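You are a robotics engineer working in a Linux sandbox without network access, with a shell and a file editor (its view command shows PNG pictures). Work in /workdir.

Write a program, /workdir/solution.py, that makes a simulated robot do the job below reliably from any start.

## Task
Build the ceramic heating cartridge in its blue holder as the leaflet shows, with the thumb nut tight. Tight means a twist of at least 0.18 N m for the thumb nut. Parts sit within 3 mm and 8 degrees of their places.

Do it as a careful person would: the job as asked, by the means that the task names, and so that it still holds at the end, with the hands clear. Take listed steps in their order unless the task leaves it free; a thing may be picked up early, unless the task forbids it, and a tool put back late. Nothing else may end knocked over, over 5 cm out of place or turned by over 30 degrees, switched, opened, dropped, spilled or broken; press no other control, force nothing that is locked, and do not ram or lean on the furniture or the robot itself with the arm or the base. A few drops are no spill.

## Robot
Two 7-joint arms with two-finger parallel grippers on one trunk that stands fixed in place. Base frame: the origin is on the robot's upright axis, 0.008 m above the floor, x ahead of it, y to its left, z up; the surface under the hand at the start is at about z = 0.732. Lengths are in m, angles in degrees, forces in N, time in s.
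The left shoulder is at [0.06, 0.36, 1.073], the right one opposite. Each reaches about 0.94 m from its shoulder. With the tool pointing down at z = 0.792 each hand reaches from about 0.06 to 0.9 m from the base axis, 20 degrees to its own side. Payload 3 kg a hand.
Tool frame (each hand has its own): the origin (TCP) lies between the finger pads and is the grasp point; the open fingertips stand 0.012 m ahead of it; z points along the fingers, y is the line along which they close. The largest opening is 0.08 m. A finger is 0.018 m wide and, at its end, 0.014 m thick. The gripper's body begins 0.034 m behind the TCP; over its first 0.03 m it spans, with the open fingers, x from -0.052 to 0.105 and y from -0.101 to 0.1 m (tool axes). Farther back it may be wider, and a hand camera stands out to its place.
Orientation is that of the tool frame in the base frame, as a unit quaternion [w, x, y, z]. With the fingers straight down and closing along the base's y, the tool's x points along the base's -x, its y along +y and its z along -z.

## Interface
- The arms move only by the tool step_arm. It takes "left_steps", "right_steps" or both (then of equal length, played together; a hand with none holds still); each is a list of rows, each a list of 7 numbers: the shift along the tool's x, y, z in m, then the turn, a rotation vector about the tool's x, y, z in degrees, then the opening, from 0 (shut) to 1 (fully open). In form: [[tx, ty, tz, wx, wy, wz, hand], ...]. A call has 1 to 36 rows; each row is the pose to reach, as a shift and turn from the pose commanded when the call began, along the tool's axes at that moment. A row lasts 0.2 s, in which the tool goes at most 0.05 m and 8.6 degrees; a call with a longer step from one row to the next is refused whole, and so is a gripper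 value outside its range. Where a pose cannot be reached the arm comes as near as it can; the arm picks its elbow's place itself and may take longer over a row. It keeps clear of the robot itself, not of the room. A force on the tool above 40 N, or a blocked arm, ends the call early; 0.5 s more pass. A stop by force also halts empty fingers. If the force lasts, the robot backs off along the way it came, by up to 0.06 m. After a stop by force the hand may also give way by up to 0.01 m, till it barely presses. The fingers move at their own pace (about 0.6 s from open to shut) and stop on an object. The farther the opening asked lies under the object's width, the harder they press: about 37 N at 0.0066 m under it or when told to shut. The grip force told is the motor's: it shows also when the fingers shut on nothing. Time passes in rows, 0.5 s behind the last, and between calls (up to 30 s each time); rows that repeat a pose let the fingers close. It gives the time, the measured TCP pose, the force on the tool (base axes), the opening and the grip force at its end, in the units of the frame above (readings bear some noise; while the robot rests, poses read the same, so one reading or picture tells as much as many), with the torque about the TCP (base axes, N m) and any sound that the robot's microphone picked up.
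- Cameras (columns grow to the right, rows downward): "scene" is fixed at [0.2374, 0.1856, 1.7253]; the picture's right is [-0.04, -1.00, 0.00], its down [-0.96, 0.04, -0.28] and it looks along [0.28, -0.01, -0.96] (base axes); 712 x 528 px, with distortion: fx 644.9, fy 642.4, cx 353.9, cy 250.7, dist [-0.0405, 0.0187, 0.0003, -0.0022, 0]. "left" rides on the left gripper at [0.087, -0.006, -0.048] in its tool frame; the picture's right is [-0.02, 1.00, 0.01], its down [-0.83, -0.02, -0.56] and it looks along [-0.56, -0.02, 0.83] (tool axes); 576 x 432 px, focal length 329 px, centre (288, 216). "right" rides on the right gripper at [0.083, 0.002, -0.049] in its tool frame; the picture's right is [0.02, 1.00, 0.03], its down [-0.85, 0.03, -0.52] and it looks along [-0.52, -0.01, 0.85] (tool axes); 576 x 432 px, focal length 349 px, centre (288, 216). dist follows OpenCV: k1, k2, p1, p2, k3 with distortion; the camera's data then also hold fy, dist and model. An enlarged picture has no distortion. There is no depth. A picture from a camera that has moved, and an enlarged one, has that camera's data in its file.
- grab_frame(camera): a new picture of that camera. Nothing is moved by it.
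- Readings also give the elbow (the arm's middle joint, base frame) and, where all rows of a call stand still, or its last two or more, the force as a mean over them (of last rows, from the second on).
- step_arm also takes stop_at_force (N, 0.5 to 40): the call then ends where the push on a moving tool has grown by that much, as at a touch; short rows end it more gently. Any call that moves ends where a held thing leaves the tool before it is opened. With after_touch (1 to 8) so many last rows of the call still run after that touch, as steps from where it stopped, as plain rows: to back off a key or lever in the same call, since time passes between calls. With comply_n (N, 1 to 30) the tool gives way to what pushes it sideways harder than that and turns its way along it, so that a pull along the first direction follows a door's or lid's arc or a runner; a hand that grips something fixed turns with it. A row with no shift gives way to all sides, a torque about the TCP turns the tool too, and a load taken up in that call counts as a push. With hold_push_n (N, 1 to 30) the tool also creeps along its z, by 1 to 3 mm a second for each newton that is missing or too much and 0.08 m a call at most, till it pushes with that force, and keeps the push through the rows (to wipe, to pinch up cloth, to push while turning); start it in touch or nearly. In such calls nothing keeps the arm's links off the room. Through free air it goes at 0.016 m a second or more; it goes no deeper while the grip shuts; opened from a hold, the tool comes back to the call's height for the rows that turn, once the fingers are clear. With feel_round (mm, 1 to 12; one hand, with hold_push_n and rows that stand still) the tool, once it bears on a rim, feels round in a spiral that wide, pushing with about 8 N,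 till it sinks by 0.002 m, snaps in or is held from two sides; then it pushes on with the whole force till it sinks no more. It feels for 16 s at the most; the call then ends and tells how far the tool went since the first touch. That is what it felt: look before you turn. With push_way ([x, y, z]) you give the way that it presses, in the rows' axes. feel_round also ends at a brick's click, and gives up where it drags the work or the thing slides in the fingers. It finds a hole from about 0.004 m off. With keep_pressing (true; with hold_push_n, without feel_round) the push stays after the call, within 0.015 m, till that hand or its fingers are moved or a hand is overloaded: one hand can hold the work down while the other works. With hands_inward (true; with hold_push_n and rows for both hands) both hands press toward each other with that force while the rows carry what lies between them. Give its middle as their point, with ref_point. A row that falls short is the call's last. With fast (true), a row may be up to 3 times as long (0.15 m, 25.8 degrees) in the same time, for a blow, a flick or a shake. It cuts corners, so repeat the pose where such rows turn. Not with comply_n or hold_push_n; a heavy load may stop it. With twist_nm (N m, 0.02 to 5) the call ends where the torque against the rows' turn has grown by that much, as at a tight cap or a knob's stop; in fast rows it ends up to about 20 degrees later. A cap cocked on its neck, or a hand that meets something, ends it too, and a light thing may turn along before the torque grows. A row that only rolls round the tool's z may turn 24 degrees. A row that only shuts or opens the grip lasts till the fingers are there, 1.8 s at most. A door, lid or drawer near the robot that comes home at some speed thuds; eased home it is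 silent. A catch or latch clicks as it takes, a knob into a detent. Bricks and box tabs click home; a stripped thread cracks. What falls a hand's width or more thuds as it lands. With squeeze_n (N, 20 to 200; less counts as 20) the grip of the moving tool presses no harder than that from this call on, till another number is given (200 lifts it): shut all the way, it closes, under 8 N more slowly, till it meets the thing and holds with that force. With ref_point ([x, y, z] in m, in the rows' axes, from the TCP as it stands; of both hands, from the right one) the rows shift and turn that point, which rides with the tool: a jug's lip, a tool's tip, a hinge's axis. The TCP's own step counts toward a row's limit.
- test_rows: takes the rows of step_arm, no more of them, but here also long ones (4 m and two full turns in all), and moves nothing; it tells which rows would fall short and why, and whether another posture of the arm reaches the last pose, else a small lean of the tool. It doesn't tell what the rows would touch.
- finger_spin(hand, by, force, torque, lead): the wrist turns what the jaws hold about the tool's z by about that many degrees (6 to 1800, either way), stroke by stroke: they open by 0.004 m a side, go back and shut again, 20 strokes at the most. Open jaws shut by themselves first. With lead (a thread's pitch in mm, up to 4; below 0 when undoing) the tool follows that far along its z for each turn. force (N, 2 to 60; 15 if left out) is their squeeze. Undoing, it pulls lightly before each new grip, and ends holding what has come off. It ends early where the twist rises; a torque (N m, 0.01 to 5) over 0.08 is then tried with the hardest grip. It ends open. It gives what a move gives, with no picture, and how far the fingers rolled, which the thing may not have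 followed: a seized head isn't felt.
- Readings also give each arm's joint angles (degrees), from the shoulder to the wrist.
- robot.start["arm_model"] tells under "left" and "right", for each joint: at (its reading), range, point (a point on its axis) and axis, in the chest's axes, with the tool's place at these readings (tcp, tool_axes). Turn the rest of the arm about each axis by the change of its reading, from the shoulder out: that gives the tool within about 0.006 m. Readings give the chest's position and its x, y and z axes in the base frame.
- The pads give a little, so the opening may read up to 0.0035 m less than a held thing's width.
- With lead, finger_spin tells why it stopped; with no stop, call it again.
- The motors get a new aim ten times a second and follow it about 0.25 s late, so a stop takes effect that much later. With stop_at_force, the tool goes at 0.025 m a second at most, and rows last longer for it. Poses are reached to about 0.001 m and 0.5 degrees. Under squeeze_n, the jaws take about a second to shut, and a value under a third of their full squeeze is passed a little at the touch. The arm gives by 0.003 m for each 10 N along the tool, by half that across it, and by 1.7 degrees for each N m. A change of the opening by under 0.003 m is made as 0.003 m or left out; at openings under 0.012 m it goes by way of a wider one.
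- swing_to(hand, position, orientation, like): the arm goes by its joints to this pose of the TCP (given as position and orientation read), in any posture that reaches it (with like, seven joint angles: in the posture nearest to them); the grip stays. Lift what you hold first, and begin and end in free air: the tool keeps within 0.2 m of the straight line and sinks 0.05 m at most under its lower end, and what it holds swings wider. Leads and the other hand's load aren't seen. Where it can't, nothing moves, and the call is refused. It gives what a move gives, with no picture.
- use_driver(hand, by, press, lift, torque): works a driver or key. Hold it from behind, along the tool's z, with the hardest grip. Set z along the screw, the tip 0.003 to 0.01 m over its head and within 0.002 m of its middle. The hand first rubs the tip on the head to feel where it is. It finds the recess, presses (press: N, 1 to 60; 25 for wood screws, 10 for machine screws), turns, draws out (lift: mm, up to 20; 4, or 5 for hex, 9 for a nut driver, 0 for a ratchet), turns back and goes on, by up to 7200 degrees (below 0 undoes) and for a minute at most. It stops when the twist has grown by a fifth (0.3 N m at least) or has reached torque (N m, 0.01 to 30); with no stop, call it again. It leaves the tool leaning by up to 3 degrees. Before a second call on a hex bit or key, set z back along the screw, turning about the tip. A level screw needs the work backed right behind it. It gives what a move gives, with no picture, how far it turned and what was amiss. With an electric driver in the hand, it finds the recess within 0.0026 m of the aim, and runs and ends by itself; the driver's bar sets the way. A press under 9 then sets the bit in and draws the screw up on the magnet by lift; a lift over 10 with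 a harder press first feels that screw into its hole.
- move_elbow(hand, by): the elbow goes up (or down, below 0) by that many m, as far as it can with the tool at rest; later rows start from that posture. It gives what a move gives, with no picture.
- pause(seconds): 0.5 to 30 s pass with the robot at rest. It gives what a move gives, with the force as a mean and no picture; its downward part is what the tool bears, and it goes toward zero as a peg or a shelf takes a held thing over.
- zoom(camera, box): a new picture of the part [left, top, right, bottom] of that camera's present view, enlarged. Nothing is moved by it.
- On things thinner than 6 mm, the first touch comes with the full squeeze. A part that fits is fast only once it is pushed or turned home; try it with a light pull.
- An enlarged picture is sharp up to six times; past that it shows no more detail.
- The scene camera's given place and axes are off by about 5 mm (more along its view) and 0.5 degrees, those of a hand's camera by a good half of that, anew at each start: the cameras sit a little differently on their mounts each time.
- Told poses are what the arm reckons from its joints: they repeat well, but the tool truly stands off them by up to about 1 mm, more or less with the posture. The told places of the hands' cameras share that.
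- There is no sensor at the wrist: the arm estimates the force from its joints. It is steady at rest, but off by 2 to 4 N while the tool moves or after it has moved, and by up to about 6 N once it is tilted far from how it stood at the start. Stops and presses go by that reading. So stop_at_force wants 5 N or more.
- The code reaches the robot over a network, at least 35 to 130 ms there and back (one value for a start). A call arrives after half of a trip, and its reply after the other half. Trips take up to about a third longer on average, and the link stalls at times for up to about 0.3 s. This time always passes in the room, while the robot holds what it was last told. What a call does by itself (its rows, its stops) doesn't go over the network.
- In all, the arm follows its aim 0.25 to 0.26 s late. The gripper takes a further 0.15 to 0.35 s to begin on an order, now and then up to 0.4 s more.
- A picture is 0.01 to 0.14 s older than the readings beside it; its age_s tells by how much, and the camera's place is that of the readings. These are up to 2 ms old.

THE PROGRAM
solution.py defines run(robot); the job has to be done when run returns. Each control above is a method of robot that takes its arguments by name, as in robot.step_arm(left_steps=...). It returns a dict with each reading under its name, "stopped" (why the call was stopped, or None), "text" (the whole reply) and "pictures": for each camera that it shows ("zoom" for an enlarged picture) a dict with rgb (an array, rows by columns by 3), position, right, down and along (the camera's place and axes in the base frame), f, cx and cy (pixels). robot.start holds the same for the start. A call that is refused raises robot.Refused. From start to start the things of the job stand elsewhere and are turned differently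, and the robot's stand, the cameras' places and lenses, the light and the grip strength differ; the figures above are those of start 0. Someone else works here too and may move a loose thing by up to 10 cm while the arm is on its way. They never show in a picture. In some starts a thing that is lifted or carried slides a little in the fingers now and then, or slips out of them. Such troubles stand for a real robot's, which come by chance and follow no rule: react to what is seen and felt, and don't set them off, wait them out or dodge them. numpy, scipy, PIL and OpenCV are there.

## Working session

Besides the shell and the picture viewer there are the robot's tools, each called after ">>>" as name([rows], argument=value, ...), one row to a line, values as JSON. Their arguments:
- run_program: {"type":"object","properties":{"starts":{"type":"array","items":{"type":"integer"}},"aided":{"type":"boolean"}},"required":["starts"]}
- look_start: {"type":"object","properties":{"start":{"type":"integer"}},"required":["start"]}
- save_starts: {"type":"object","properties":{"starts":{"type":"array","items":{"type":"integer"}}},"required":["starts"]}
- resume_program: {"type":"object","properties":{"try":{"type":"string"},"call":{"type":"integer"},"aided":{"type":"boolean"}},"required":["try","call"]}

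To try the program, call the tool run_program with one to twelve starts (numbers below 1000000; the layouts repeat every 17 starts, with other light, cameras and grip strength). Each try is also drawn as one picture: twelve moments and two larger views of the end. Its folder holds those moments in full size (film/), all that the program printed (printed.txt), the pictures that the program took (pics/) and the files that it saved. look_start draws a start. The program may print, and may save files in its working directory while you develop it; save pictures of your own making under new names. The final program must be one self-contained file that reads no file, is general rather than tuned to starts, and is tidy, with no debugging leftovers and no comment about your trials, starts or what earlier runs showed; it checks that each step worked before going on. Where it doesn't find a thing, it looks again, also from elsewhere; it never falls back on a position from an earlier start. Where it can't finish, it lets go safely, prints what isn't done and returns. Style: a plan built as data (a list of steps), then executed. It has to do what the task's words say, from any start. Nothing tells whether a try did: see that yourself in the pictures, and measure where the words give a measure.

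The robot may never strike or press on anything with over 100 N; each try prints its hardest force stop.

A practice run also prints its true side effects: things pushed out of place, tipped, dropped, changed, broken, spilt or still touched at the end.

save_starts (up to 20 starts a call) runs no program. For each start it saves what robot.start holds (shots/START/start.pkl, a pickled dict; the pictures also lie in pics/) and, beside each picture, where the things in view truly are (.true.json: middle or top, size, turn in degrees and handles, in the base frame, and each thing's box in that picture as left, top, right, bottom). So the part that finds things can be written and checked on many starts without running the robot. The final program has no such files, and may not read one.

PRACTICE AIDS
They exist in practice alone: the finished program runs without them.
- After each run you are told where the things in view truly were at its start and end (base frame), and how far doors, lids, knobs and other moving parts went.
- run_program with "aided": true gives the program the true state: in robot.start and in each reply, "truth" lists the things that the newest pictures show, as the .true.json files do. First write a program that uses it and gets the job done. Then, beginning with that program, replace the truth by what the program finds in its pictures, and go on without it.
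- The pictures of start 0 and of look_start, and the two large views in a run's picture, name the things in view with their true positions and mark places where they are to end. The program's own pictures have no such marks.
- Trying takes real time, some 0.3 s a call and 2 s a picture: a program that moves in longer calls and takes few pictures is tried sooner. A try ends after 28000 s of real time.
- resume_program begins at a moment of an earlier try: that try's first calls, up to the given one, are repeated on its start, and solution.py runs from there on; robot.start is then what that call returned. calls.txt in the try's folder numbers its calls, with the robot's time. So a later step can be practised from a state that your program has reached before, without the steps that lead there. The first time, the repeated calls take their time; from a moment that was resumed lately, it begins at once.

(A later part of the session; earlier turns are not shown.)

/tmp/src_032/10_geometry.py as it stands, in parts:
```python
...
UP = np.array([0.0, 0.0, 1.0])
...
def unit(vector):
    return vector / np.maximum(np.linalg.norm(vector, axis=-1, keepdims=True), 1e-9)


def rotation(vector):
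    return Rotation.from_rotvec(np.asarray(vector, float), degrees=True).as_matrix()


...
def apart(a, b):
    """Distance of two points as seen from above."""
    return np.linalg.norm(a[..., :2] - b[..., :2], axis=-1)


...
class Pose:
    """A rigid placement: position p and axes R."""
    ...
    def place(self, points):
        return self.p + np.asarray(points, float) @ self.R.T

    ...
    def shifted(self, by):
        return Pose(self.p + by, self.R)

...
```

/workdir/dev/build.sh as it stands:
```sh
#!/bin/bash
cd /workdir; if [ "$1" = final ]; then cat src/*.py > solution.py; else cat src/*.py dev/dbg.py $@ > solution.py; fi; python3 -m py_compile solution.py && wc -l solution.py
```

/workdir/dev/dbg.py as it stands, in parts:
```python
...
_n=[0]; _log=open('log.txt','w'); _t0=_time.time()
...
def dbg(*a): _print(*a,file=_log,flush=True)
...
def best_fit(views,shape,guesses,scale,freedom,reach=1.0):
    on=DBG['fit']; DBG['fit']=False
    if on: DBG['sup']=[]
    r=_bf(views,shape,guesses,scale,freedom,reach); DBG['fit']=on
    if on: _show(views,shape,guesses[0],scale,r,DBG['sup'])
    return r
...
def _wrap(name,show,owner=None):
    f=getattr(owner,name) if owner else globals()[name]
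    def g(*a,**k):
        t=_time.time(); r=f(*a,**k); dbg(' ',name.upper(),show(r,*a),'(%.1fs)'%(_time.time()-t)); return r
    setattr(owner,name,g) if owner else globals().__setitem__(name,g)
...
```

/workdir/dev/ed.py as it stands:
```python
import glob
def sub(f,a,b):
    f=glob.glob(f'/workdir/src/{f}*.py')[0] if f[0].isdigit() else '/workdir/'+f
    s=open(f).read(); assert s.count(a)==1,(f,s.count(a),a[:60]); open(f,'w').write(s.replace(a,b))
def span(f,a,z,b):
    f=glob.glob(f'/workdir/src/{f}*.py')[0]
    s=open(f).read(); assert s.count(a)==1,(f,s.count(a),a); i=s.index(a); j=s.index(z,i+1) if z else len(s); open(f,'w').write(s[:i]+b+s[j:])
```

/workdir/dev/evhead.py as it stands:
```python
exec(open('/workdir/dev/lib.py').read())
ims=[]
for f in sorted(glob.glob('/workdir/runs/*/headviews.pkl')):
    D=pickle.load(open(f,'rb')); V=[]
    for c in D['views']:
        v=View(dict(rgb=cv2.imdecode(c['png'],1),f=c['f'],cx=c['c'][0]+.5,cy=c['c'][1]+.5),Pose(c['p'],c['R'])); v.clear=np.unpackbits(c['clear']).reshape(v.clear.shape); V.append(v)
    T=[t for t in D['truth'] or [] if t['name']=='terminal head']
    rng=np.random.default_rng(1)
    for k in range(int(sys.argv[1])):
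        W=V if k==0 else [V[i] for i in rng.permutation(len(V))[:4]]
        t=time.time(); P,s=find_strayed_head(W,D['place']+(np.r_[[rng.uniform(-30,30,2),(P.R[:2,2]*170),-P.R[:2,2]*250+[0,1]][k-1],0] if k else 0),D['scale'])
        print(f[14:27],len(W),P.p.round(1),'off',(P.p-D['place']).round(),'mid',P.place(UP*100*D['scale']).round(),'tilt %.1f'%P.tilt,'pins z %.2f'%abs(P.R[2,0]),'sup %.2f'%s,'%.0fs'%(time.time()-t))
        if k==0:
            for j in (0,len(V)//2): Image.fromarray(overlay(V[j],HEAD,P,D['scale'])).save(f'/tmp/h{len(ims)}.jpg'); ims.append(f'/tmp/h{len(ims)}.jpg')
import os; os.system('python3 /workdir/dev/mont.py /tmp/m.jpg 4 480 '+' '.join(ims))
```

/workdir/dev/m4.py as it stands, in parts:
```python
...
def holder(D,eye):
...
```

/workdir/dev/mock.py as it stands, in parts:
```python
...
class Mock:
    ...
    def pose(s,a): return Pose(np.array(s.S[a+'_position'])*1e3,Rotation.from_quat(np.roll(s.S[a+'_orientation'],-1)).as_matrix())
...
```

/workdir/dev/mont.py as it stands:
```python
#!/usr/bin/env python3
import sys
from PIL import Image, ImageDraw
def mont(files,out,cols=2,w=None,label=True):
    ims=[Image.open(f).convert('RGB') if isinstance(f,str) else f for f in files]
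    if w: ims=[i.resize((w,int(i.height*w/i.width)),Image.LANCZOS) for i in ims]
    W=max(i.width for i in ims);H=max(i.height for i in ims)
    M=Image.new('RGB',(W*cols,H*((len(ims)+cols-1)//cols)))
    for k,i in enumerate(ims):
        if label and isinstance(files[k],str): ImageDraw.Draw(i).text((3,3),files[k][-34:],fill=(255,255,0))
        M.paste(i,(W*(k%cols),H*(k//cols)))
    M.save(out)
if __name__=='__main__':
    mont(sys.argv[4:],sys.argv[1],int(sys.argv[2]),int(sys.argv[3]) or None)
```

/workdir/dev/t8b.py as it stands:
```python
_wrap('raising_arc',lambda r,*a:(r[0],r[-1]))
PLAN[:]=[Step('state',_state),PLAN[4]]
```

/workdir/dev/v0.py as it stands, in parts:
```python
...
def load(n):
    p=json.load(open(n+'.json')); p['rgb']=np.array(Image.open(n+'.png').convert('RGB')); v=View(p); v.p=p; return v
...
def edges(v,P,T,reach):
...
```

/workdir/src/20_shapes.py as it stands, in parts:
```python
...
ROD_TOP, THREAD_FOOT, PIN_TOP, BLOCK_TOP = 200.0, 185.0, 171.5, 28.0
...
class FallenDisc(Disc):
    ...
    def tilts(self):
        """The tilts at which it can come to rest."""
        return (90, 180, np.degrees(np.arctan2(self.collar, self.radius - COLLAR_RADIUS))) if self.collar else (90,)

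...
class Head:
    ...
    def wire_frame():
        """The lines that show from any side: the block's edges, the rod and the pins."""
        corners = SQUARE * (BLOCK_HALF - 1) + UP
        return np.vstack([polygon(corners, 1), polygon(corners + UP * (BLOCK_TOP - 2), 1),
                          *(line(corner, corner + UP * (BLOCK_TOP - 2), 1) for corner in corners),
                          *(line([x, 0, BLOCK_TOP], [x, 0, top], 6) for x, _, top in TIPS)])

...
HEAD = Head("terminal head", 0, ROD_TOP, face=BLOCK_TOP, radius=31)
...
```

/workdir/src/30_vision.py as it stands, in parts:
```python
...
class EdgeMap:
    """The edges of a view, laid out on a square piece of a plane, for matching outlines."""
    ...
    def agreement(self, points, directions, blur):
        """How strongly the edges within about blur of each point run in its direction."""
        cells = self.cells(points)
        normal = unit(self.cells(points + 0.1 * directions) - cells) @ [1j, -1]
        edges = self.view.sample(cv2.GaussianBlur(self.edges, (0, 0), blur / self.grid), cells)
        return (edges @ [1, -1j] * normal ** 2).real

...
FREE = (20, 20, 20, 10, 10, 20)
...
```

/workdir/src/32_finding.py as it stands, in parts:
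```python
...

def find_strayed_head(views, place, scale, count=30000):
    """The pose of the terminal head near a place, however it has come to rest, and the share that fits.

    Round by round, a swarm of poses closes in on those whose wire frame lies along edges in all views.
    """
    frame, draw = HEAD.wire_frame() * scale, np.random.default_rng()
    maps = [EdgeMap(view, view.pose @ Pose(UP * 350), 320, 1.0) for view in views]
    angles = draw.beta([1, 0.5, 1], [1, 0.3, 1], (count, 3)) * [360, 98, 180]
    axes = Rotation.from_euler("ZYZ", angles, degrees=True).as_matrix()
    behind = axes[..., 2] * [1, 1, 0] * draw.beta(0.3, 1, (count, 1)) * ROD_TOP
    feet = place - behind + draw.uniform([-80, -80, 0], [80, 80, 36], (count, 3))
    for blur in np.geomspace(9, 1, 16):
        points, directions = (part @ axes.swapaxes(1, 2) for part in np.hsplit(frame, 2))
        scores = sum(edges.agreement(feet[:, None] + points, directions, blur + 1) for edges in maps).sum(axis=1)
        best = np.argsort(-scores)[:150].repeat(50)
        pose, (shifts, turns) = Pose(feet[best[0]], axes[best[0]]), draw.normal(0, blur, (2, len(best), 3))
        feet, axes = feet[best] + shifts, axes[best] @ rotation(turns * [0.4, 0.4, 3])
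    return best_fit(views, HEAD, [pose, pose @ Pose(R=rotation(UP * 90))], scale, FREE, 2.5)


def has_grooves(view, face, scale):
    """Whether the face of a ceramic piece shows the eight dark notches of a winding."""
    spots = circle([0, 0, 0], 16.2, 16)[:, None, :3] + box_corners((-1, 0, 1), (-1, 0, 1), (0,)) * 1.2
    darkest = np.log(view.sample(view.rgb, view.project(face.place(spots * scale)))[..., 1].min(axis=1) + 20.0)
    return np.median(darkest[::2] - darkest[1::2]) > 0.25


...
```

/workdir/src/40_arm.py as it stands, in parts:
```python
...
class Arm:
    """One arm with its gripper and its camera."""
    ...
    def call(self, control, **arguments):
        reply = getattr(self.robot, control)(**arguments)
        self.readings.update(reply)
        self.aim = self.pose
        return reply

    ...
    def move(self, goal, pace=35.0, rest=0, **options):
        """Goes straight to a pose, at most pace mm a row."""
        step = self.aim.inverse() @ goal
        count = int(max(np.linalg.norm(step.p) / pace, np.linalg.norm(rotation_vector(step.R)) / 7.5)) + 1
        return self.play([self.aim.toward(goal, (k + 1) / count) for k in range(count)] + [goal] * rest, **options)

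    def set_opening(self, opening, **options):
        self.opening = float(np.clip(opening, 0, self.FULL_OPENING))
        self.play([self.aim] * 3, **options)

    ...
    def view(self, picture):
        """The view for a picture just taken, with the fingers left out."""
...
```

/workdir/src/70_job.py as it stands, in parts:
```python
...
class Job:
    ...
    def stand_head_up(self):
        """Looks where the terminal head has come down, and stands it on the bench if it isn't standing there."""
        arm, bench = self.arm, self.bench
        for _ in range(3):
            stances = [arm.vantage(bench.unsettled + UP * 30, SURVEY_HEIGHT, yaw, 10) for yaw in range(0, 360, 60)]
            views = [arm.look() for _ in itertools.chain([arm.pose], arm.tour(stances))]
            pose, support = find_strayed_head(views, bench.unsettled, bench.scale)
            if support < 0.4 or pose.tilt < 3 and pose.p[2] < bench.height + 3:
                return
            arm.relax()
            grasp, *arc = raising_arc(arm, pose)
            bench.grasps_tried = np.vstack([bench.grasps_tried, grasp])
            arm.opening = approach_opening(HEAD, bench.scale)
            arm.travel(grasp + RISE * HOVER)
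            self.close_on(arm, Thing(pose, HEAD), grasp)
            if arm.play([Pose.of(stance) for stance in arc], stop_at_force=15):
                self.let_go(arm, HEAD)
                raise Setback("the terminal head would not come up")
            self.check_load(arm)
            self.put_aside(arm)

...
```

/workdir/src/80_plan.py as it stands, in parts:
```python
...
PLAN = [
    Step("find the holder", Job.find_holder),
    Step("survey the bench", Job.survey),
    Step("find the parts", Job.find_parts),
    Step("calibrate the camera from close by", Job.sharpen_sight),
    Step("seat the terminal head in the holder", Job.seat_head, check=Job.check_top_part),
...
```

>>> resume_program(try="038_start141", call=199, aided=true)

```text
start 141: the program ran to its end; ended at 279 s after 77 calls; force stops 0; side effects: none; picture: runs/050_start141/film.png
truly, at the start (base frame, m): terminal head middle [0.666, 0.293, 0.845], turned -27.0 degrees; white spacer middle [0.599, 0.027, 0.758], turned 140.0 degrees; white spacer middle [0.472, 0.362, 0.758], turned -71.0 degrees; wound segment middle [0.36, -0.082, 0.758], turned -65.0 degrees; wound segment middle [0.564, -0.033, 0.758], turned -3.0 degrees; wound segment middle [0.566, 0.36, 0.758], turned -144.0 degrees; wound segment middle [0.695, 0.112, 0.758], turned -52.0 degrees; brown end piece middle [0.735, 0.378, 0.756], turned -151.0 degrees; thick washer middle [0.659, -0.043, 0.751], turned 167.0 degrees; thumb nut middle [0.406, 0.13, 0.756], turned 48.0 degrees; copper short element middle [0.762, -0.276, 0.815], turned -96.0 degrees; cartridge leaflet middle [0.871, 0.03, 0.872], turned -90.0 degrees; small boiler middle [0.664, -0.468, 0.825], turned -96.0 degrees
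truly, at the end (base frame, m): terminal head middle [0.585, 0.173, 0.853], turned -95.0 degrees; white spacer middle [0.599, 0.027, 0.758], turned 140.0 degrees; white spacer middle [0.472, 0.362, 0.758], turned -71.0 degrees; wound segment middle [0.36, -0.082, 0.758], turned -65.0 degrees; wound segment middle [0.564, -0.033, 0.758], turned -3.0 degrees; wound segment middle [0.566, 0.36, 0.758], turned -144.0 degrees; wound segment middle [0.695, 0.112, 0.758], turned -52.0 degrees; brown end piece middle [0.735, 0.378, 0.756], turned -151.0 degrees; thick washer middle [0.659, -0.043, 0.751], turned 167.0 degrees; thumb nut middle [0.406, 0.13, 0.756], turned 48.0 degrees; round cover middle [0.653, -0.467, 0.918], turned -96.0 degrees; small boiler middle [0.664, -0.468, 0.825], turned -96.0 degrees; cartridge leaflet middle [0.871, 0.03, 0.872], turned -90.0 degrees; copper short element middle [0.762, -0.276, 0.815], turned -96.0 degrees
```

```bash
cd /workdir && grep "RAISING\|fit#.*strayed\|stop_at_force': 15" runs/04[6-9]*/log.txt runs/050*/log.txt | sed 's/runs.//; s/.log.txt//' | cut -c1-190
```

```text
046_start1004:  fit#1 find_strayed_head terminal head <[521.51 258.27 763.26] yaw 37.7 tilt 95.8> sup 0.56 moved [ 0.02 -0.24  0.04] [0.56, 0.48]
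046_start1004:  RAISING_ARC (array([ 387.52,  154.72,  754.33, -142.3 ,   45.  ]), array([ 548.45,  279.1 ,  954.35, -142.3 ,  -50.82])) (0.2s)
046_start1004:#22 t=205.6 l step_arm n=21 {'stop_at_force': 15} p=[548.2 279.7 954.4] yaw -142.3 lean -51.1 w=5.6 g=30.1 F=[ 0.4  1.1 -5.9] M=-0.06 q=[  -8   24    7  106   25   94 -152]  
046_start1004:  fit#2 find_strayed_head terminal head <[468.75 123.77 738.47] yaw 37.2 tilt 0.1> sup 0.80 moved [-0.62 -0.22  0.48] [0.8, 0.62]
047_start1005:  fit#1 find_strayed_head terminal head <[541.48 167.36 753.97] yaw -32.4 tilt 88.7> sup 0.61 moved [-1.45 -0.64 -0.82] [0.49, 0.61]
047_start1005:  RAISING_ARC (array([ 352.78,  123.5 ,  758.42, -166.92,   45.  ]), array([ 563.05,  172.37,  970.08, -166.92,  -43.68])) (0.2s)
047_start1005:#22 t=189.7 l step_arm n=21 {'stop_at_force': 15} p=[562.5 172.6 970.8] yaw -167.1 lean -43.4 w=5.6 g=21.2 F=[-0.1 -3.   0.1] M=-0.17 q=[   6   29    9   94   15   97 -155]  
047_start1005:  fit#2 find_strayed_head terminal head <[441.54  24.42 730.27] yaw -77.5 tilt 0.2> sup 0.66 moved [ 0.04  0.02 -1.37] [0.66, 0.53]
048_start1008:  fit#1 find_strayed_head terminal head <[595.16 243.84 773.48] yaw 85.6 tilt 93.6> sup 0.68 moved [ 0.2   0.26 -0.6 ] [0.68, 0.51]
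048_start1008:  RAISING_ARC (array([607.45, 400.96, 763.7 ,  85.53,  15.  ]), array([593.36, 220.77, 954.72,  85.53, -78.58])) (0.2s)
048_start1008:#22 t=222.7 l step_arm n=21 {'stop_at_force': 15} p=[593.4 221.1 954.5] yaw 85.6 lean -78.5 w=4.7 g=31.2 F=[ 1.4 -0.2  0.9] M=0.38 q=[ 94  76 -75 108  -3  72 106]  
048_start1008:  fit#2 find_strayed_head terminal head <[656.08 297.81 748.91] yaw -94.7 tilt 0.1> sup 0.77 moved [ 0.19 -0.21  0.89] [0.77, 0.58]
049_start1002:  fit#1 find_strayed_head terminal head <[683.49  81.86 757.86] yaw -89.8 tilt 83.9> sup 0.77 moved [ 0.76 -0.4  -1.91] [0.56, 0.77]
049_start1002:  fit#2 find_strayed_head terminal head <[683.45  81.92 758.19] yaw -90.0 tilt 84.1> sup 0.77 moved [ 0.33 -0.06 -0.22] [0.59, 0.77]
049_start1002:  fit#3 find_strayed_head terminal head <[683.49  81.83 758.  ] yaw -93.0 tilt 83.9> sup 0.77 moved [-0.14  0.13  0.88] [0.61, 0.77]
049_start1002:  RAISING_ARC (array([ 800.62,   82.84,  770.47, -179.51,   15.  ]), array([ 664.18,   81.66,  899.32, -179.51,   98.92])) (0.2s)
049_start1002:#48 t=209.2 l step_arm n=21 {'stop_at_force': 15} p=[663.4  81.5 899.2] yaw -179.8 lean 99.1 w=25.0 g=33.7 F=[-0.7 -0.4 -3.1] M=-0.23 q=[  53   38  -18  122 -139   76   -5]  
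049_start1002:  fit#4 find_strayed_head terminal head <[711.29 238.06 750.54] yaw -154.1 tilt 118.6> sup 0.39 moved [ 14.61  -0.58 -14.84] [0.39, 0.34]
050_start141:  fit#1 find_strayed_head terminal head <[594.35 183.68 766.06] yaw -88.5 tilt 0.1> sup 0.80 moved [ 0.2  -0.4  -1.89] [0.8, 0.64]
050_start141:  RAISING_ARC (array([594.02, 183.87, 951.5 , -31.08,  -0.  ]), array([594.35, 183.68, 996.45, -31.08,   0.12])) (0.1s)
050_start141:#21 t=226.8 l step_arm n=21 {'stop_at_force': 15} p=[594.5 183.5 996.5] yaw -30.9 lean 0.0 w=5.5 g=25.8 F=[-0.9 -0.5 -0.8] M=-0.03 q=[ 41   8 -23 121   4  52 -15]  
050_start141:  fit#2 find_strayed_head terminal head <[416.2   31.19 746.52] yaw -87.9 tilt 0.2> sup 0.81 moved [0.11 0.36 0.56] [0.81, 0.63]
```

```bash
cd /workdir && cat > /tmp/e.py <<'EOF'
import sys; sys.path.insert(0,'/workdir/dev')
from ed import *
span('32','def find_strayed_head(','def has_grooves(','''def swarm_to_head(maps, place, scale, tilts, count=30000):
    """Lets a swarm of poses close in, round by round, on one whose wire frame lies along edges in all views."""
    frame, draw = HEAD.wire_frame() * scale, np.random.default_rng(0)
    angles = draw.uniform([0, tilts[0], 0], [360, tilts[1], 180], (count, 3))
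    axes = Rotation.from_euler("ZYZ", angles, degrees=True).as_matrix()
    behind = axes[..., 2] * [1, 1, 0] * draw.beta(0.3, 1, (count, 1)) * ROD_TOP
    feet = place - behind + draw.uniform([-80, -80, 0], [80, 80, 32], (count, 3))
    for blur in np.geomspace(9, 1, 16):
        points, directions = (part @ axes.swapaxes(1, 2) for part in np.hsplit(frame, 2))
        points += feet[:, None]
        scores = sum(edges.agreement(points, directions, blur + 1) for edges in maps).sum(axis=1)
        best = np.argsort(-scores * (points[..., 2].min(axis=1) > place[2] - blur - 1))[:150].repeat(50)
        leader, (shifts, turns) = Pose(feet[best[0]], axes[best[0]]), draw.normal(0, blur, (2, len(best), 3))
        feet, axes = feet[best] + shifts, axes[best] @ rotation(turns * [0.4, 0.4, 3])
    return leader


def find_strayed_head(views, place, scale):
    """The pose of the terminal head near a place, however it has come to rest, and the share that fits."""
    maps = [EdgeMap(view, view.pose @ Pose(UP * 350), 320, 1.0) for view in views]
    poses = [swarm_to_head(maps, place, scale, tilts) for tilts in ((0, 3), (3, 40), (70, 98))]
    guesses = [pose @ Pose(R=rotation(UP * roll)) for pose in poses for roll in (0, 90)]
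    return best_fit(views, HEAD, guesses, scale, FREE, 2.5)


''')
sub('70','if support < 0.4 or pose.tilt < 3 and','if support < 0.45 or pose.tilt < 3 and')
EOF
python3 /tmp/e.py
cat >> dev/dbg.py <<'EOF'
_wrap('raising_arc',lambda r,*a:(r[0],r[-1]))
_fsh=find_strayed_head
def find_strayed_head(views,place,scale):
    _pk.dump(dict(views=[dict(png=cv2.imencode('.png',v.rgb)[1],f=v.focal,c=v.centre,p=v.pose.p,R=v.pose.R,clear=np.packbits(v.clear)) for v in views],place=place,scale=scale,truth=DBG.get('truth')),open(f'headviews{_n[0]+1}.pkl','wb'))
    return _fsh(views,place,scale)
EOF
sed -i '/raising_arc/d' dev/t8b.py
cat > dev/chaos3.py <<'EOF'

_play=Arm.play; _ch={'done':False}
def _p(self,poses,**o):
    b=self.bench
    if self.load and self.load.shape is HEAD and len(poses)>5 and not _ch['done']:
        _ch['done']=True; rng=np.random.default_rng(int(self.lens['f']*10)); d=rng.uniform(5,90)
        far=[p for p in poses if apart(p.p,b.holder.p)>d+5]; _play(self,far)
        self.move(Pose(np.r_[(b.holder.p+unit((poses[0].p-b.holder.p)*[1,1,0])*d)[:2],poses[-1].p[2]],self.aim.R),20)
        self.set_opening(self.width+10); self.call('pause',seconds=0.5); self.move(self.aim.shifted(UP*25)); self.set_opening(0)
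        dbg('CHAOS',d,self.pose.p); return 'chaos'
    return _play(self,poses,**o)
Arm.play=_p
_pr=print
def print(*a):
    (dbg if str(a[0]).endswith('chaos') else _pr)(*a)
PLAN[5:]=[]
EOF
python3 dev/evhead.py 4 | cut -c1-130 | awk '{print $1,$(NF-8),$(NF-7),$(NF-6),$(NF-3),$(NF-1),$NF}' | paste - - - -; dev/build.sh dev/chaos3.py
```

```text
039_start141/ 864.] tilt 0.1 0.00 0.86 8s	039_start141/ 865.] tilt 0.1 0.00 0.87 6s	039_start141/ 864.] tilt 0.0 0.00 0.89 6s	039_start141/ 865.] tilt 0.1 0.00 0.83 6s
040_start1002 768.] tilt 84.0 0.00 0.77 8s	040_start1002 769.] tilt 83.8 0.00 0.74 6s	040_start1002 768.] tilt 84.1 0.00 0.75 6s	040_start1002 797.] tilt 48.4 0.75 0.19 6s
041_start1003 746.] tilt 93.6 1.00 0.72 8s	041_start1003 746.] tilt 93.5 1.00 0.76 6s	041_start1003 746.] tilt 93.3 1.00 0.73 6s	041_start1003 843.] tilt 26.0 0.44 0.22 6s
042_start1004 756.] tilt 93.9 1.00 0.66 8s	042_start1004 756.] tilt 93.9 1.00 0.67 7s	042_start1004 756.] tilt 93.9 1.00 0.68 6s	042_start1004 750.] tilt 96.8 0.79 0.26 7s
043_start1005 756.] tilt 88.3 0.01 0.62 8s	043_start1005 756.] tilt 87.7 0.02 0.57 6s	043_start1005 756.] tilt 88.0 0.01 0.58 6s	043_start1005 832.] tilt 29.0 0.39 0.16 6s
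044_start1008 767.] tilt 93.5 1.00 0.67 8s	044_start1008 767.] tilt 93.4 1.00 0.68 6s	044_start1008 767.] tilt 93.5 1.00 0.65 6s	044_start1008 766.] tilt 95.5 0.96 0.19 6s
2137 solution.py
```

>>> run_program(starts=[1011,1012,1013,1014,1015,1016,1017,1018], aided=true)

```text
start 1011: the program ran to its end; ended at 201 s after 150 calls; force stops 0; side effects: cart head is still touched; picture: runs/051_start1011/film.png
truly, at the start (base frame, m): terminal head middle [0.567, 0.274, 0.828], turned -10.0 degrees; white spacer middle [0.462, 0.064, 0.741], turned -59.0 degrees; white spacer middle [0.63, -0.21, 0.741], turned 171.0 degrees; wound segment middle [0.564, 0.13, 0.741], turned 173.0 degrees; wound segment middle [0.725, 0.244, 0.741], turned 87.0 degrees; wound segment middle [0.698, -0.064, 0.741], turned -144.0 degrees; wound segment middle [0.791, 0.077, 0.741], turned -16.0 degrees; brown end piece middle [0.503, 0.137, 0.739], turned -27.0 degrees; thick washer middle [0.763, 0.199, 0.734], turned 50.0 degrees; thumb nut middle [0.624, -0.126, 0.739], turned 80.0 degrees; copper short element middle [0.814, -0.36, 0.796], turned -97.0 degrees; round cover middle [0.702, -0.549, 0.894], turned -97.0 degrees
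truly, at the end (base frame, m): terminal head middle [0.625, 0.161, 0.924], turned 165.0 degrees; white spacer middle [0.462, 0.064, 0.741], turned -59.0 degrees; white spacer middle [0.63, -0.21, 0.741], turned 171.0 degrees; wound segment middle [0.564, 0.13, 0.741], turned 173.0 degrees; wound segment middle [0.725, 0.244, 0.741], turned 87.0 degrees; wound segment middle [0.698, -0.064, 0.741], turned -144.0 degrees; wound segment middle [0.791, 0.077, 0.741], turned -16.0 degrees; brown end piece middle [0.503, 0.137, 0.739], turned -27.0 degrees; thick washer middle [0.763, 0.199, 0.734], turned 50.0 degrees; thumb nut middle [0.624, -0.126, 0.739], turned 80.0 degrees; round cover middle [0.702, -0.549, 0.894], turned -97.0 degrees; cartridge leaflet middle [0.968, 0.07, 0.871], turned -96.0 degrees; small boiler middle [0.713, -0.55, 0.805], turned -97.0 degrees
Trouble with 'seat the terminal head in the holder': there is no place to put the terminal head down
Not done: seat the terminal head in the holder

start 1012: the program ran to its end; ended at 258 s after 199 calls; force stops 0; side effects: none; picture: runs/051_start1012/film.png
truly, at the start (base frame, m): terminal head middle [0.548, 0.478, 0.849], turned 127.0 degrees; white spacer middle [0.682, 0.306, 0.755], turned -23.0 degrees; white spacer middle [0.544, 0.399, 0.755], turned -60.0 degrees; wound segment middle [0.402, 0.294, 0.755], turned -12.0 degrees; wound segment middle [0.581, 0.144, 0.755], turned -21.0 degrees; wound segment middle [0.733, 0.566, 0.755], turned -149.0 degrees; wound segment middle [0.445, 0.217, 0.755], turned 76.0 degrees; brown end piece middle [0.729, -0.081, 0.753], turned -115.0 degrees; thick washer middle [0.65, 0.049, 0.748], turned 58.0 degrees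; thumb nut middle [0.465, 0.014, 0.753], turned 144.0 degrees; copper short element middle [0.869, -0.133, 0.811], turned -82.0 degrees; cartridge leaflet middle [0.873, 0.243, 0.878], turned -85.0 degrees
truly, at the end (base frame, m): terminal head middle [0.588, 0.26, 0.857], turned 98.0 degrees; white spacer middle [0.682, 0.306, 0.755], turned -23.0 degrees; white spacer middle [0.543, 0.399, 0.755], turned -60.0 degrees; wound segment middle [0.402, 0.294, 0.755], turned -12.0 degrees; wound segment middle [0.733, 0.566, 0.755], turned -149.0 degrees; brown end piece middle [0.729, -0.081, 0.753], turned -115.0 degrees; thick washer middle [0.65, 0.049, 0.748], turned 58.0 degrees; cartridge leaflet middle [0.873, 0.243, 0.878], turned -85.0 degrees; round cover middle [0.809, -0.344, 0.912], turned -82.0 degrees

start 1013: the program ran to its end; ended at 348 s after 396 calls; force stops 0; side effects: none; picture: runs/051_start1013/film.png
truly, at the start (base frame, m): terminal head middle [0.327, 0.345, 0.857], turned 43.0 degrees; white spacer middle [0.34, 0.171, 0.761], turned -93.0 degrees; white spacer middle [0.595, 0.025, 0.761], turned -44.0 degrees; wound segment middle [0.452, 0.422, 0.761], turned -14.0 degrees; wound segment middle [0.542, 0.398, 0.761], turned 109.0 degrees; wound segment middle [0.668, 0.505, 0.761], turned -81.0 degrees; wound segment middle [0.594, 0.339, 0.761], turned -16.0 degrees; brown end piece middle [0.483, -0.058, 0.759], turned -3.0 degrees; thick washer middle [0.625, 0.298, 0.753], turned 131.0 degrees; thumb nut middle [0.561, -0.059, 0.759], turned -102.0 degrees; cartridge leaflet middle [0.813, 0.122, 0.879], turned -92.0 degrees; copper short element middle [0.769, -0.181, 0.815], turned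 -85.0 degrees
truly, at the end (base frame, m): terminal head middle [0.319, 0.308, 0.764], turned 69.0 degrees; white spacer middle [0.34, 0.171, 0.761], turned -93.0 degrees; white spacer middle [0.595, 0.025, 0.761], turned -44.0 degrees; wound segment middle [0.452, 0.422, 0.761], turned -14.0 degrees; wound segment middle [0.542, 0.398, 0.761], turned 109.0 degrees; wound segment middle [0.668, 0.505, 0.761], turned -81.0 degrees; wound segment middle [0.594, 0.339, 0.761], turned -16.0 degrees; brown end piece middle [0.483, -0.058, 0.759], turned -3.0 degrees; thick washer middle [0.625, 0.298, 0.753], turned 131.0 degrees; thumb nut middle [0.561, -0.059, 0.759], turned -102.0 degrees; round cover middle [0.699, -0.388, 0.914], turned -85.0 degrees; small boiler middle [0.709, -0.387, 0.824], turned -85.0 degrees; cartridge leaflet middle [0.813, 0.122, 0.879], turned -92.0 degrees
Trouble with 'seat the terminal head in the holder': the hand can't get at the fallen terminal head
Trouble with 'seat the terminal head in the holder': the hand can't get at the fallen terminal head
Trouble with 'seat the terminal head in the holder': the hand can't get at the fallen terminal head
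Trouble with 'seat the terminal head in the holder': the hand can't get at the fallen terminal head
Trouble with 'seat the terminal head in the holder': the hand can't get at the fallen terminal head
Not done: seat the terminal head in the holder

start 1014: the program ran to its end; ended at 258 s after 213 calls; force stops 0; side effects: none; picture: runs/051_start1014/film.png
truly, at the start (base frame, m): terminal head middle [0.422, 0.539, 0.839], turned 114.0 degrees; white spacer middle [0.497, 0.499, 0.75], turned 107.0 degrees; white spacer middle [0.713, 0.515, 0.75], turned -80.0 degrees; wound segment middle [0.673, 0.02, 0.75], turned 32.0 degrees; wound segment middle [0.485, 0.37, 0.75], turned 100.0 degrees; wound segment middle [0.564, 0.236, 0.75], turned 122.0 degrees; wound segment middle [0.711, 0.372, 0.75], turned 154.0 degrees; brown end piece middle [0.649, 0.487, 0.748], turned -170.0 degrees; thick washer middle [0.569, 0.127, 0.743], turned -90.0 degrees; thumb nut middle [0.658, 0.302, 0.748], turned -2.0 degrees; round cover middle [0.81, -0.212, 0.903], turned -79.0 degrees; copper short element middle [0.861, 0.001, 0.805], turned -79.0 degrees; small boiler middle [0.82, -0.21, 0.814], turned -79.0 degrees
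truly, at the end (base frame, m): terminal head middle [0.564, 0.383, 0.847], turned 101.0 degrees; white spacer middle [0.496, 0.499, 0.75], turned 106.0 degrees; white spacer middle [0.713, 0.515, 0.75], turned -80.0 degrees; wound segment middle [0.673, 0.02, 0.75], turned 32.0 degrees; wound segment middle [0.564, 0.236, 0.75], turned 122.0 degrees; wound segment middle [0.711, 0.372, 0.75], turned 154.0 degrees; brown end piece middle [0.649, 0.487, 0.748], turned -170.0 degrees; thick washer middle [0.569, 0.127, 0.743], turned -90.0 degrees; thumb nut middle [0.658, 0.302, 0.748], turned -2.0 degrees; cartridge leaflet middle [0.877, 0.327, 0.862], turned -83.0 degrees

start 1015: the program ran to its end; ended at 223 s after 198 calls; force stops 0; side effects: none; picture: runs/051_start1015/film.png
truly, at the start (base frame, m): terminal head middle [0.372, 0.215, 0.834], turned -98.0 degrees; white spacer middle [0.405, 0.459, 0.747], turned 175.0 degrees; white spacer middle [0.443, 0.265, 0.747], turned 124.0 degrees; wound segment middle [0.636, -0.08, 0.747], turned -40.0 degrees; wound segment middle [0.445, 0.035, 0.747], turned -50.0 degrees; wound segment middle [0.537, 0.356, 0.747], turned 90.0 degrees; wound segment middle [0.533, 0.096, 0.747], turned 56.0 degrees; brown end piece middle [0.445, 0.34, 0.745], turned -16.0 degrees; thick washer middle [0.611, 0.261, 0.74], turned -85.0 degrees; thumb nut middle [0.542, -0.012, 0.745], turned -121.0 degrees; copper short element middle [0.772, -0.187, 0.802], turned -85.0 degrees
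truly, at the end (base frame, m): terminal head middle [0.512, 0.221, 0.841], turned -84.0 degrees; white spacer middle [0.405, 0.459, 0.747], turned 175.0 degrees; white spacer middle [0.443, 0.265, 0.747], turned 124.0 degrees; wound segment middle [0.636, -0.08, 0.747], turned -40.0 degrees; wound segment middle [0.445, 0.035, 0.747], turned -50.0 degrees; wound segment middle [0.537, 0.356, 0.747], turned 90.0 degrees; wound segment middle [0.533, 0.096, 0.747], turned 56.0 degrees; brown end piece middle [0.445, 0.34, 0.745], turned -16.0 degrees; thick washer middle [0.611, 0.261, 0.74], turned -85.0 degrees; thumb nut middle [0.542, -0.012, 0.745], turned -121.0 degrees; round cover middle [0.702, -0.394, 0.901], turned -85.0 degrees; cartridge leaflet middle [0.796, 0.313, 0.869], turned -83.0 degrees; small boiler middle [0.713, -0.393, 0.812], turned -85.0 degrees

start 1016: the program ran to its end; ended at 345 s after 323 calls; force stops 0; side effects: none; picture: runs/051_start1016/film.png
truly, at the start (base frame, m): terminal head middle [0.668, 0.412, 0.854], turned -24.0 degrees; white spacer middle [0.502, 0.449, 0.758], turned -9.0 degrees; white spacer middle [0.42, -0.065, 0.758], turned -78.0 degrees; wound segment middle [0.423, 0.307, 0.758], turned -152.0 degrees; wound segment middle [0.713, 0.312, 0.758], turned -154.0 degrees; wound segment middle [0.634, 0.154, 0.758], turned 147.0 degrees; wound segment middle [0.568, -0.091, 0.758], turned 123.0 degrees; brown end piece middle [0.442, 0.168, 0.756], turned -11.0 degrees; thick washer middle [0.451, 0.03, 0.751], turned -61.0 degrees; thumb nut middle [0.416, 0.221, 0.756], turned 103.0 degrees; copper short element middle [0.765, -0.197, 0.811], turned -91.0 degrees; round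 cover middle [0.672, -0.395, 0.908], turned -91.0 degrees; small boiler middle [0.682, -0.396, 0.82], turned -91.0 degrees; cartridge leaflet middle [0.867, 0.162, 0.889], turned -86.0 degrees
truly, at the end (base frame, m): terminal head middle [0.553, 0.237, 0.862], turned -91.0 degrees; white spacer middle [0.502, 0.449, 0.758], turned -9.0 degrees; white spacer middle [0.42, -0.065, 0.758], turned -78.0 degrees; wound segment middle [0.423, 0.307, 0.758], turned -152.0 degrees; wound segment middle [0.634, 0.154, 0.758], turned 147.0 degrees; wound segment middle [0.568, -0.091, 0.758], turned 123.0 degrees; brown end piece middle [0.442, 0.168, 0.756], turned -11.0 degrees; thick washer middle [0.451, 0.03, 0.751], turned -61.0 degrees; thumb nut middle [0.416, 0.221, 0.756], turned 103.0 degrees; round cover middle [0.672, -0.395, 0.908], turned -91.0 degrees; cartridge leaflet middle [0.867, 0.162, 0.889], turned -86.0 degrees; small boiler middle [0.682, -0.396, 0.82], turned -91.0 degrees

start 1017: the program ran to its end; ended at 268 s after 237 calls; force stops 0; side effects: none; picture: runs/051_start1017/film.png
truly, at the start (base frame, m): terminal head middle [0.57, 0.3, 0.837], turned 6.0 degrees; white spacer middle [0.437, 0.231, 0.752], turned 98.0 degrees; white spacer middle [0.472, 0.29, 0.752], turned 171.0 degrees; wound segment middle [0.55, -0.086, 0.752], turned -86.0 degrees; wound segment middle [0.592, 0.084, 0.752], turned -34.0 degrees; wound segment middle [0.624, -0.029, 0.752], turned -167.0 degrees; wound segment middle [0.538, 0.045, 0.752], turned 130.0 degrees; brown end piece middle [0.713, 0.311, 0.75], turned 84.0 degrees; thick washer middle [0.679, 0.151, 0.745], turned -148.0 degrees; thumb nut middle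 [0.56, 0.362, 0.75], turned 109.0 degrees; copper short element middle [0.81, -0.216, 0.806], turned -87.0 degrees; round cover middle [0.73, -0.42, 0.903], turned -87.0 degrees; small boiler middle [0.74, -0.42, 0.816], turned -87.0 degrees
truly, at the end (base frame, m): terminal head middle [0.57, 0.203, 0.845], turned 93.0 degrees; white spacer middle [0.437, 0.231, 0.752], turned 98.0 degrees; white spacer middle [0.472, 0.29, 0.752], turned 171.0 degrees; wound segment middle [0.55, -0.086, 0.752], turned -86.0 degrees; wound segment middle [0.592, 0.084, 0.752], turned -34.0 degrees; wound segment middle [0.624, -0.029, 0.752], turned -167.0 degrees; wound segment middle [0.538, 0.045, 0.752], turned 130.0 degrees; thick washer middle [0.679, 0.151, 0.745], turned -148.0 degrees; round cover middle [0.73, -0.42, 0.903], turned -87.0 degrees; cartridge leaflet middle [0.889, 0.207, 0.874], turned -76.0 degrees; small boiler middle [0.74, -0.42, 0.816], turned -87.0 degrees

start 1018: the program ran to its end; ended at 247 s after 219 calls; force stops 0; side effects: none; picture: runs/051_start1018/film.png
truly, at the start (base frame, m): terminal head middle [0.599, 0.609, 0.841], turned 152.0 degrees; white spacer middle [0.757, 0.208, 0.752], turned -164.0 degrees; white spacer middle [0.601, 0.261, 0.752], turned 168.0 degrees; wound segment middle [0.663, 0.438, 0.752], turned -11.0 degrees; wound segment middle [0.453, 0.298, 0.752], turned 152.0 degrees; wound segment middle [0.448, 0.613, 0.752], turned -172.0 degrees; wound segment middle [0.638, 0.126, 0.752], turned -20.0 degrees; brown end piece middle [0.661, 0.279, 0.75], turned -98.0 degrees; thick washer middle [0.576, 0.486, 0.745], turned -34.0 degrees; thumb nut middle [0.438, 0.392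, 0.75], turned -19.0 degrees; copper short element middle [0.887, -0.005, 0.809], turned -75.0 degrees; round cover middle [0.851, -0.221, 0.912], turned -75.0 degrees; small boiler middle [0.861, -0.219, 0.819], turned -75.0 degrees
truly, at the end (base frame, m): terminal head middle [0.564, 0.354, 0.849], turned 105.0 degrees; white spacer middle [0.757, 0.208, 0.752], turned -164.0 degrees; white spacer middle [0.601, 0.261, 0.752], turned 168.0 degrees; wound segment middle [0.663, 0.438, 0.752], turned -11.0 degrees; wound segment middle [0.453, 0.298, 0.752], turned 152.0 degrees; wound segment middle [0.638, 0.126, 0.752], turned -20.0 degrees; brown end piece middle [0.661, 0.279, 0.75], turned -98.0 degrees; thick washer middle [0.576, 0.486, 0.745], turned -34.0 degrees; thumb nut middle [0.438, 0.392, 0.75], turned -19.0 degrees; cartridge leaflet middle [0.855, 0.393, 0.875], turned -76.0 degrees
Trouble with 'seat the terminal head in the holder': the terminal head is not in the fingers
```

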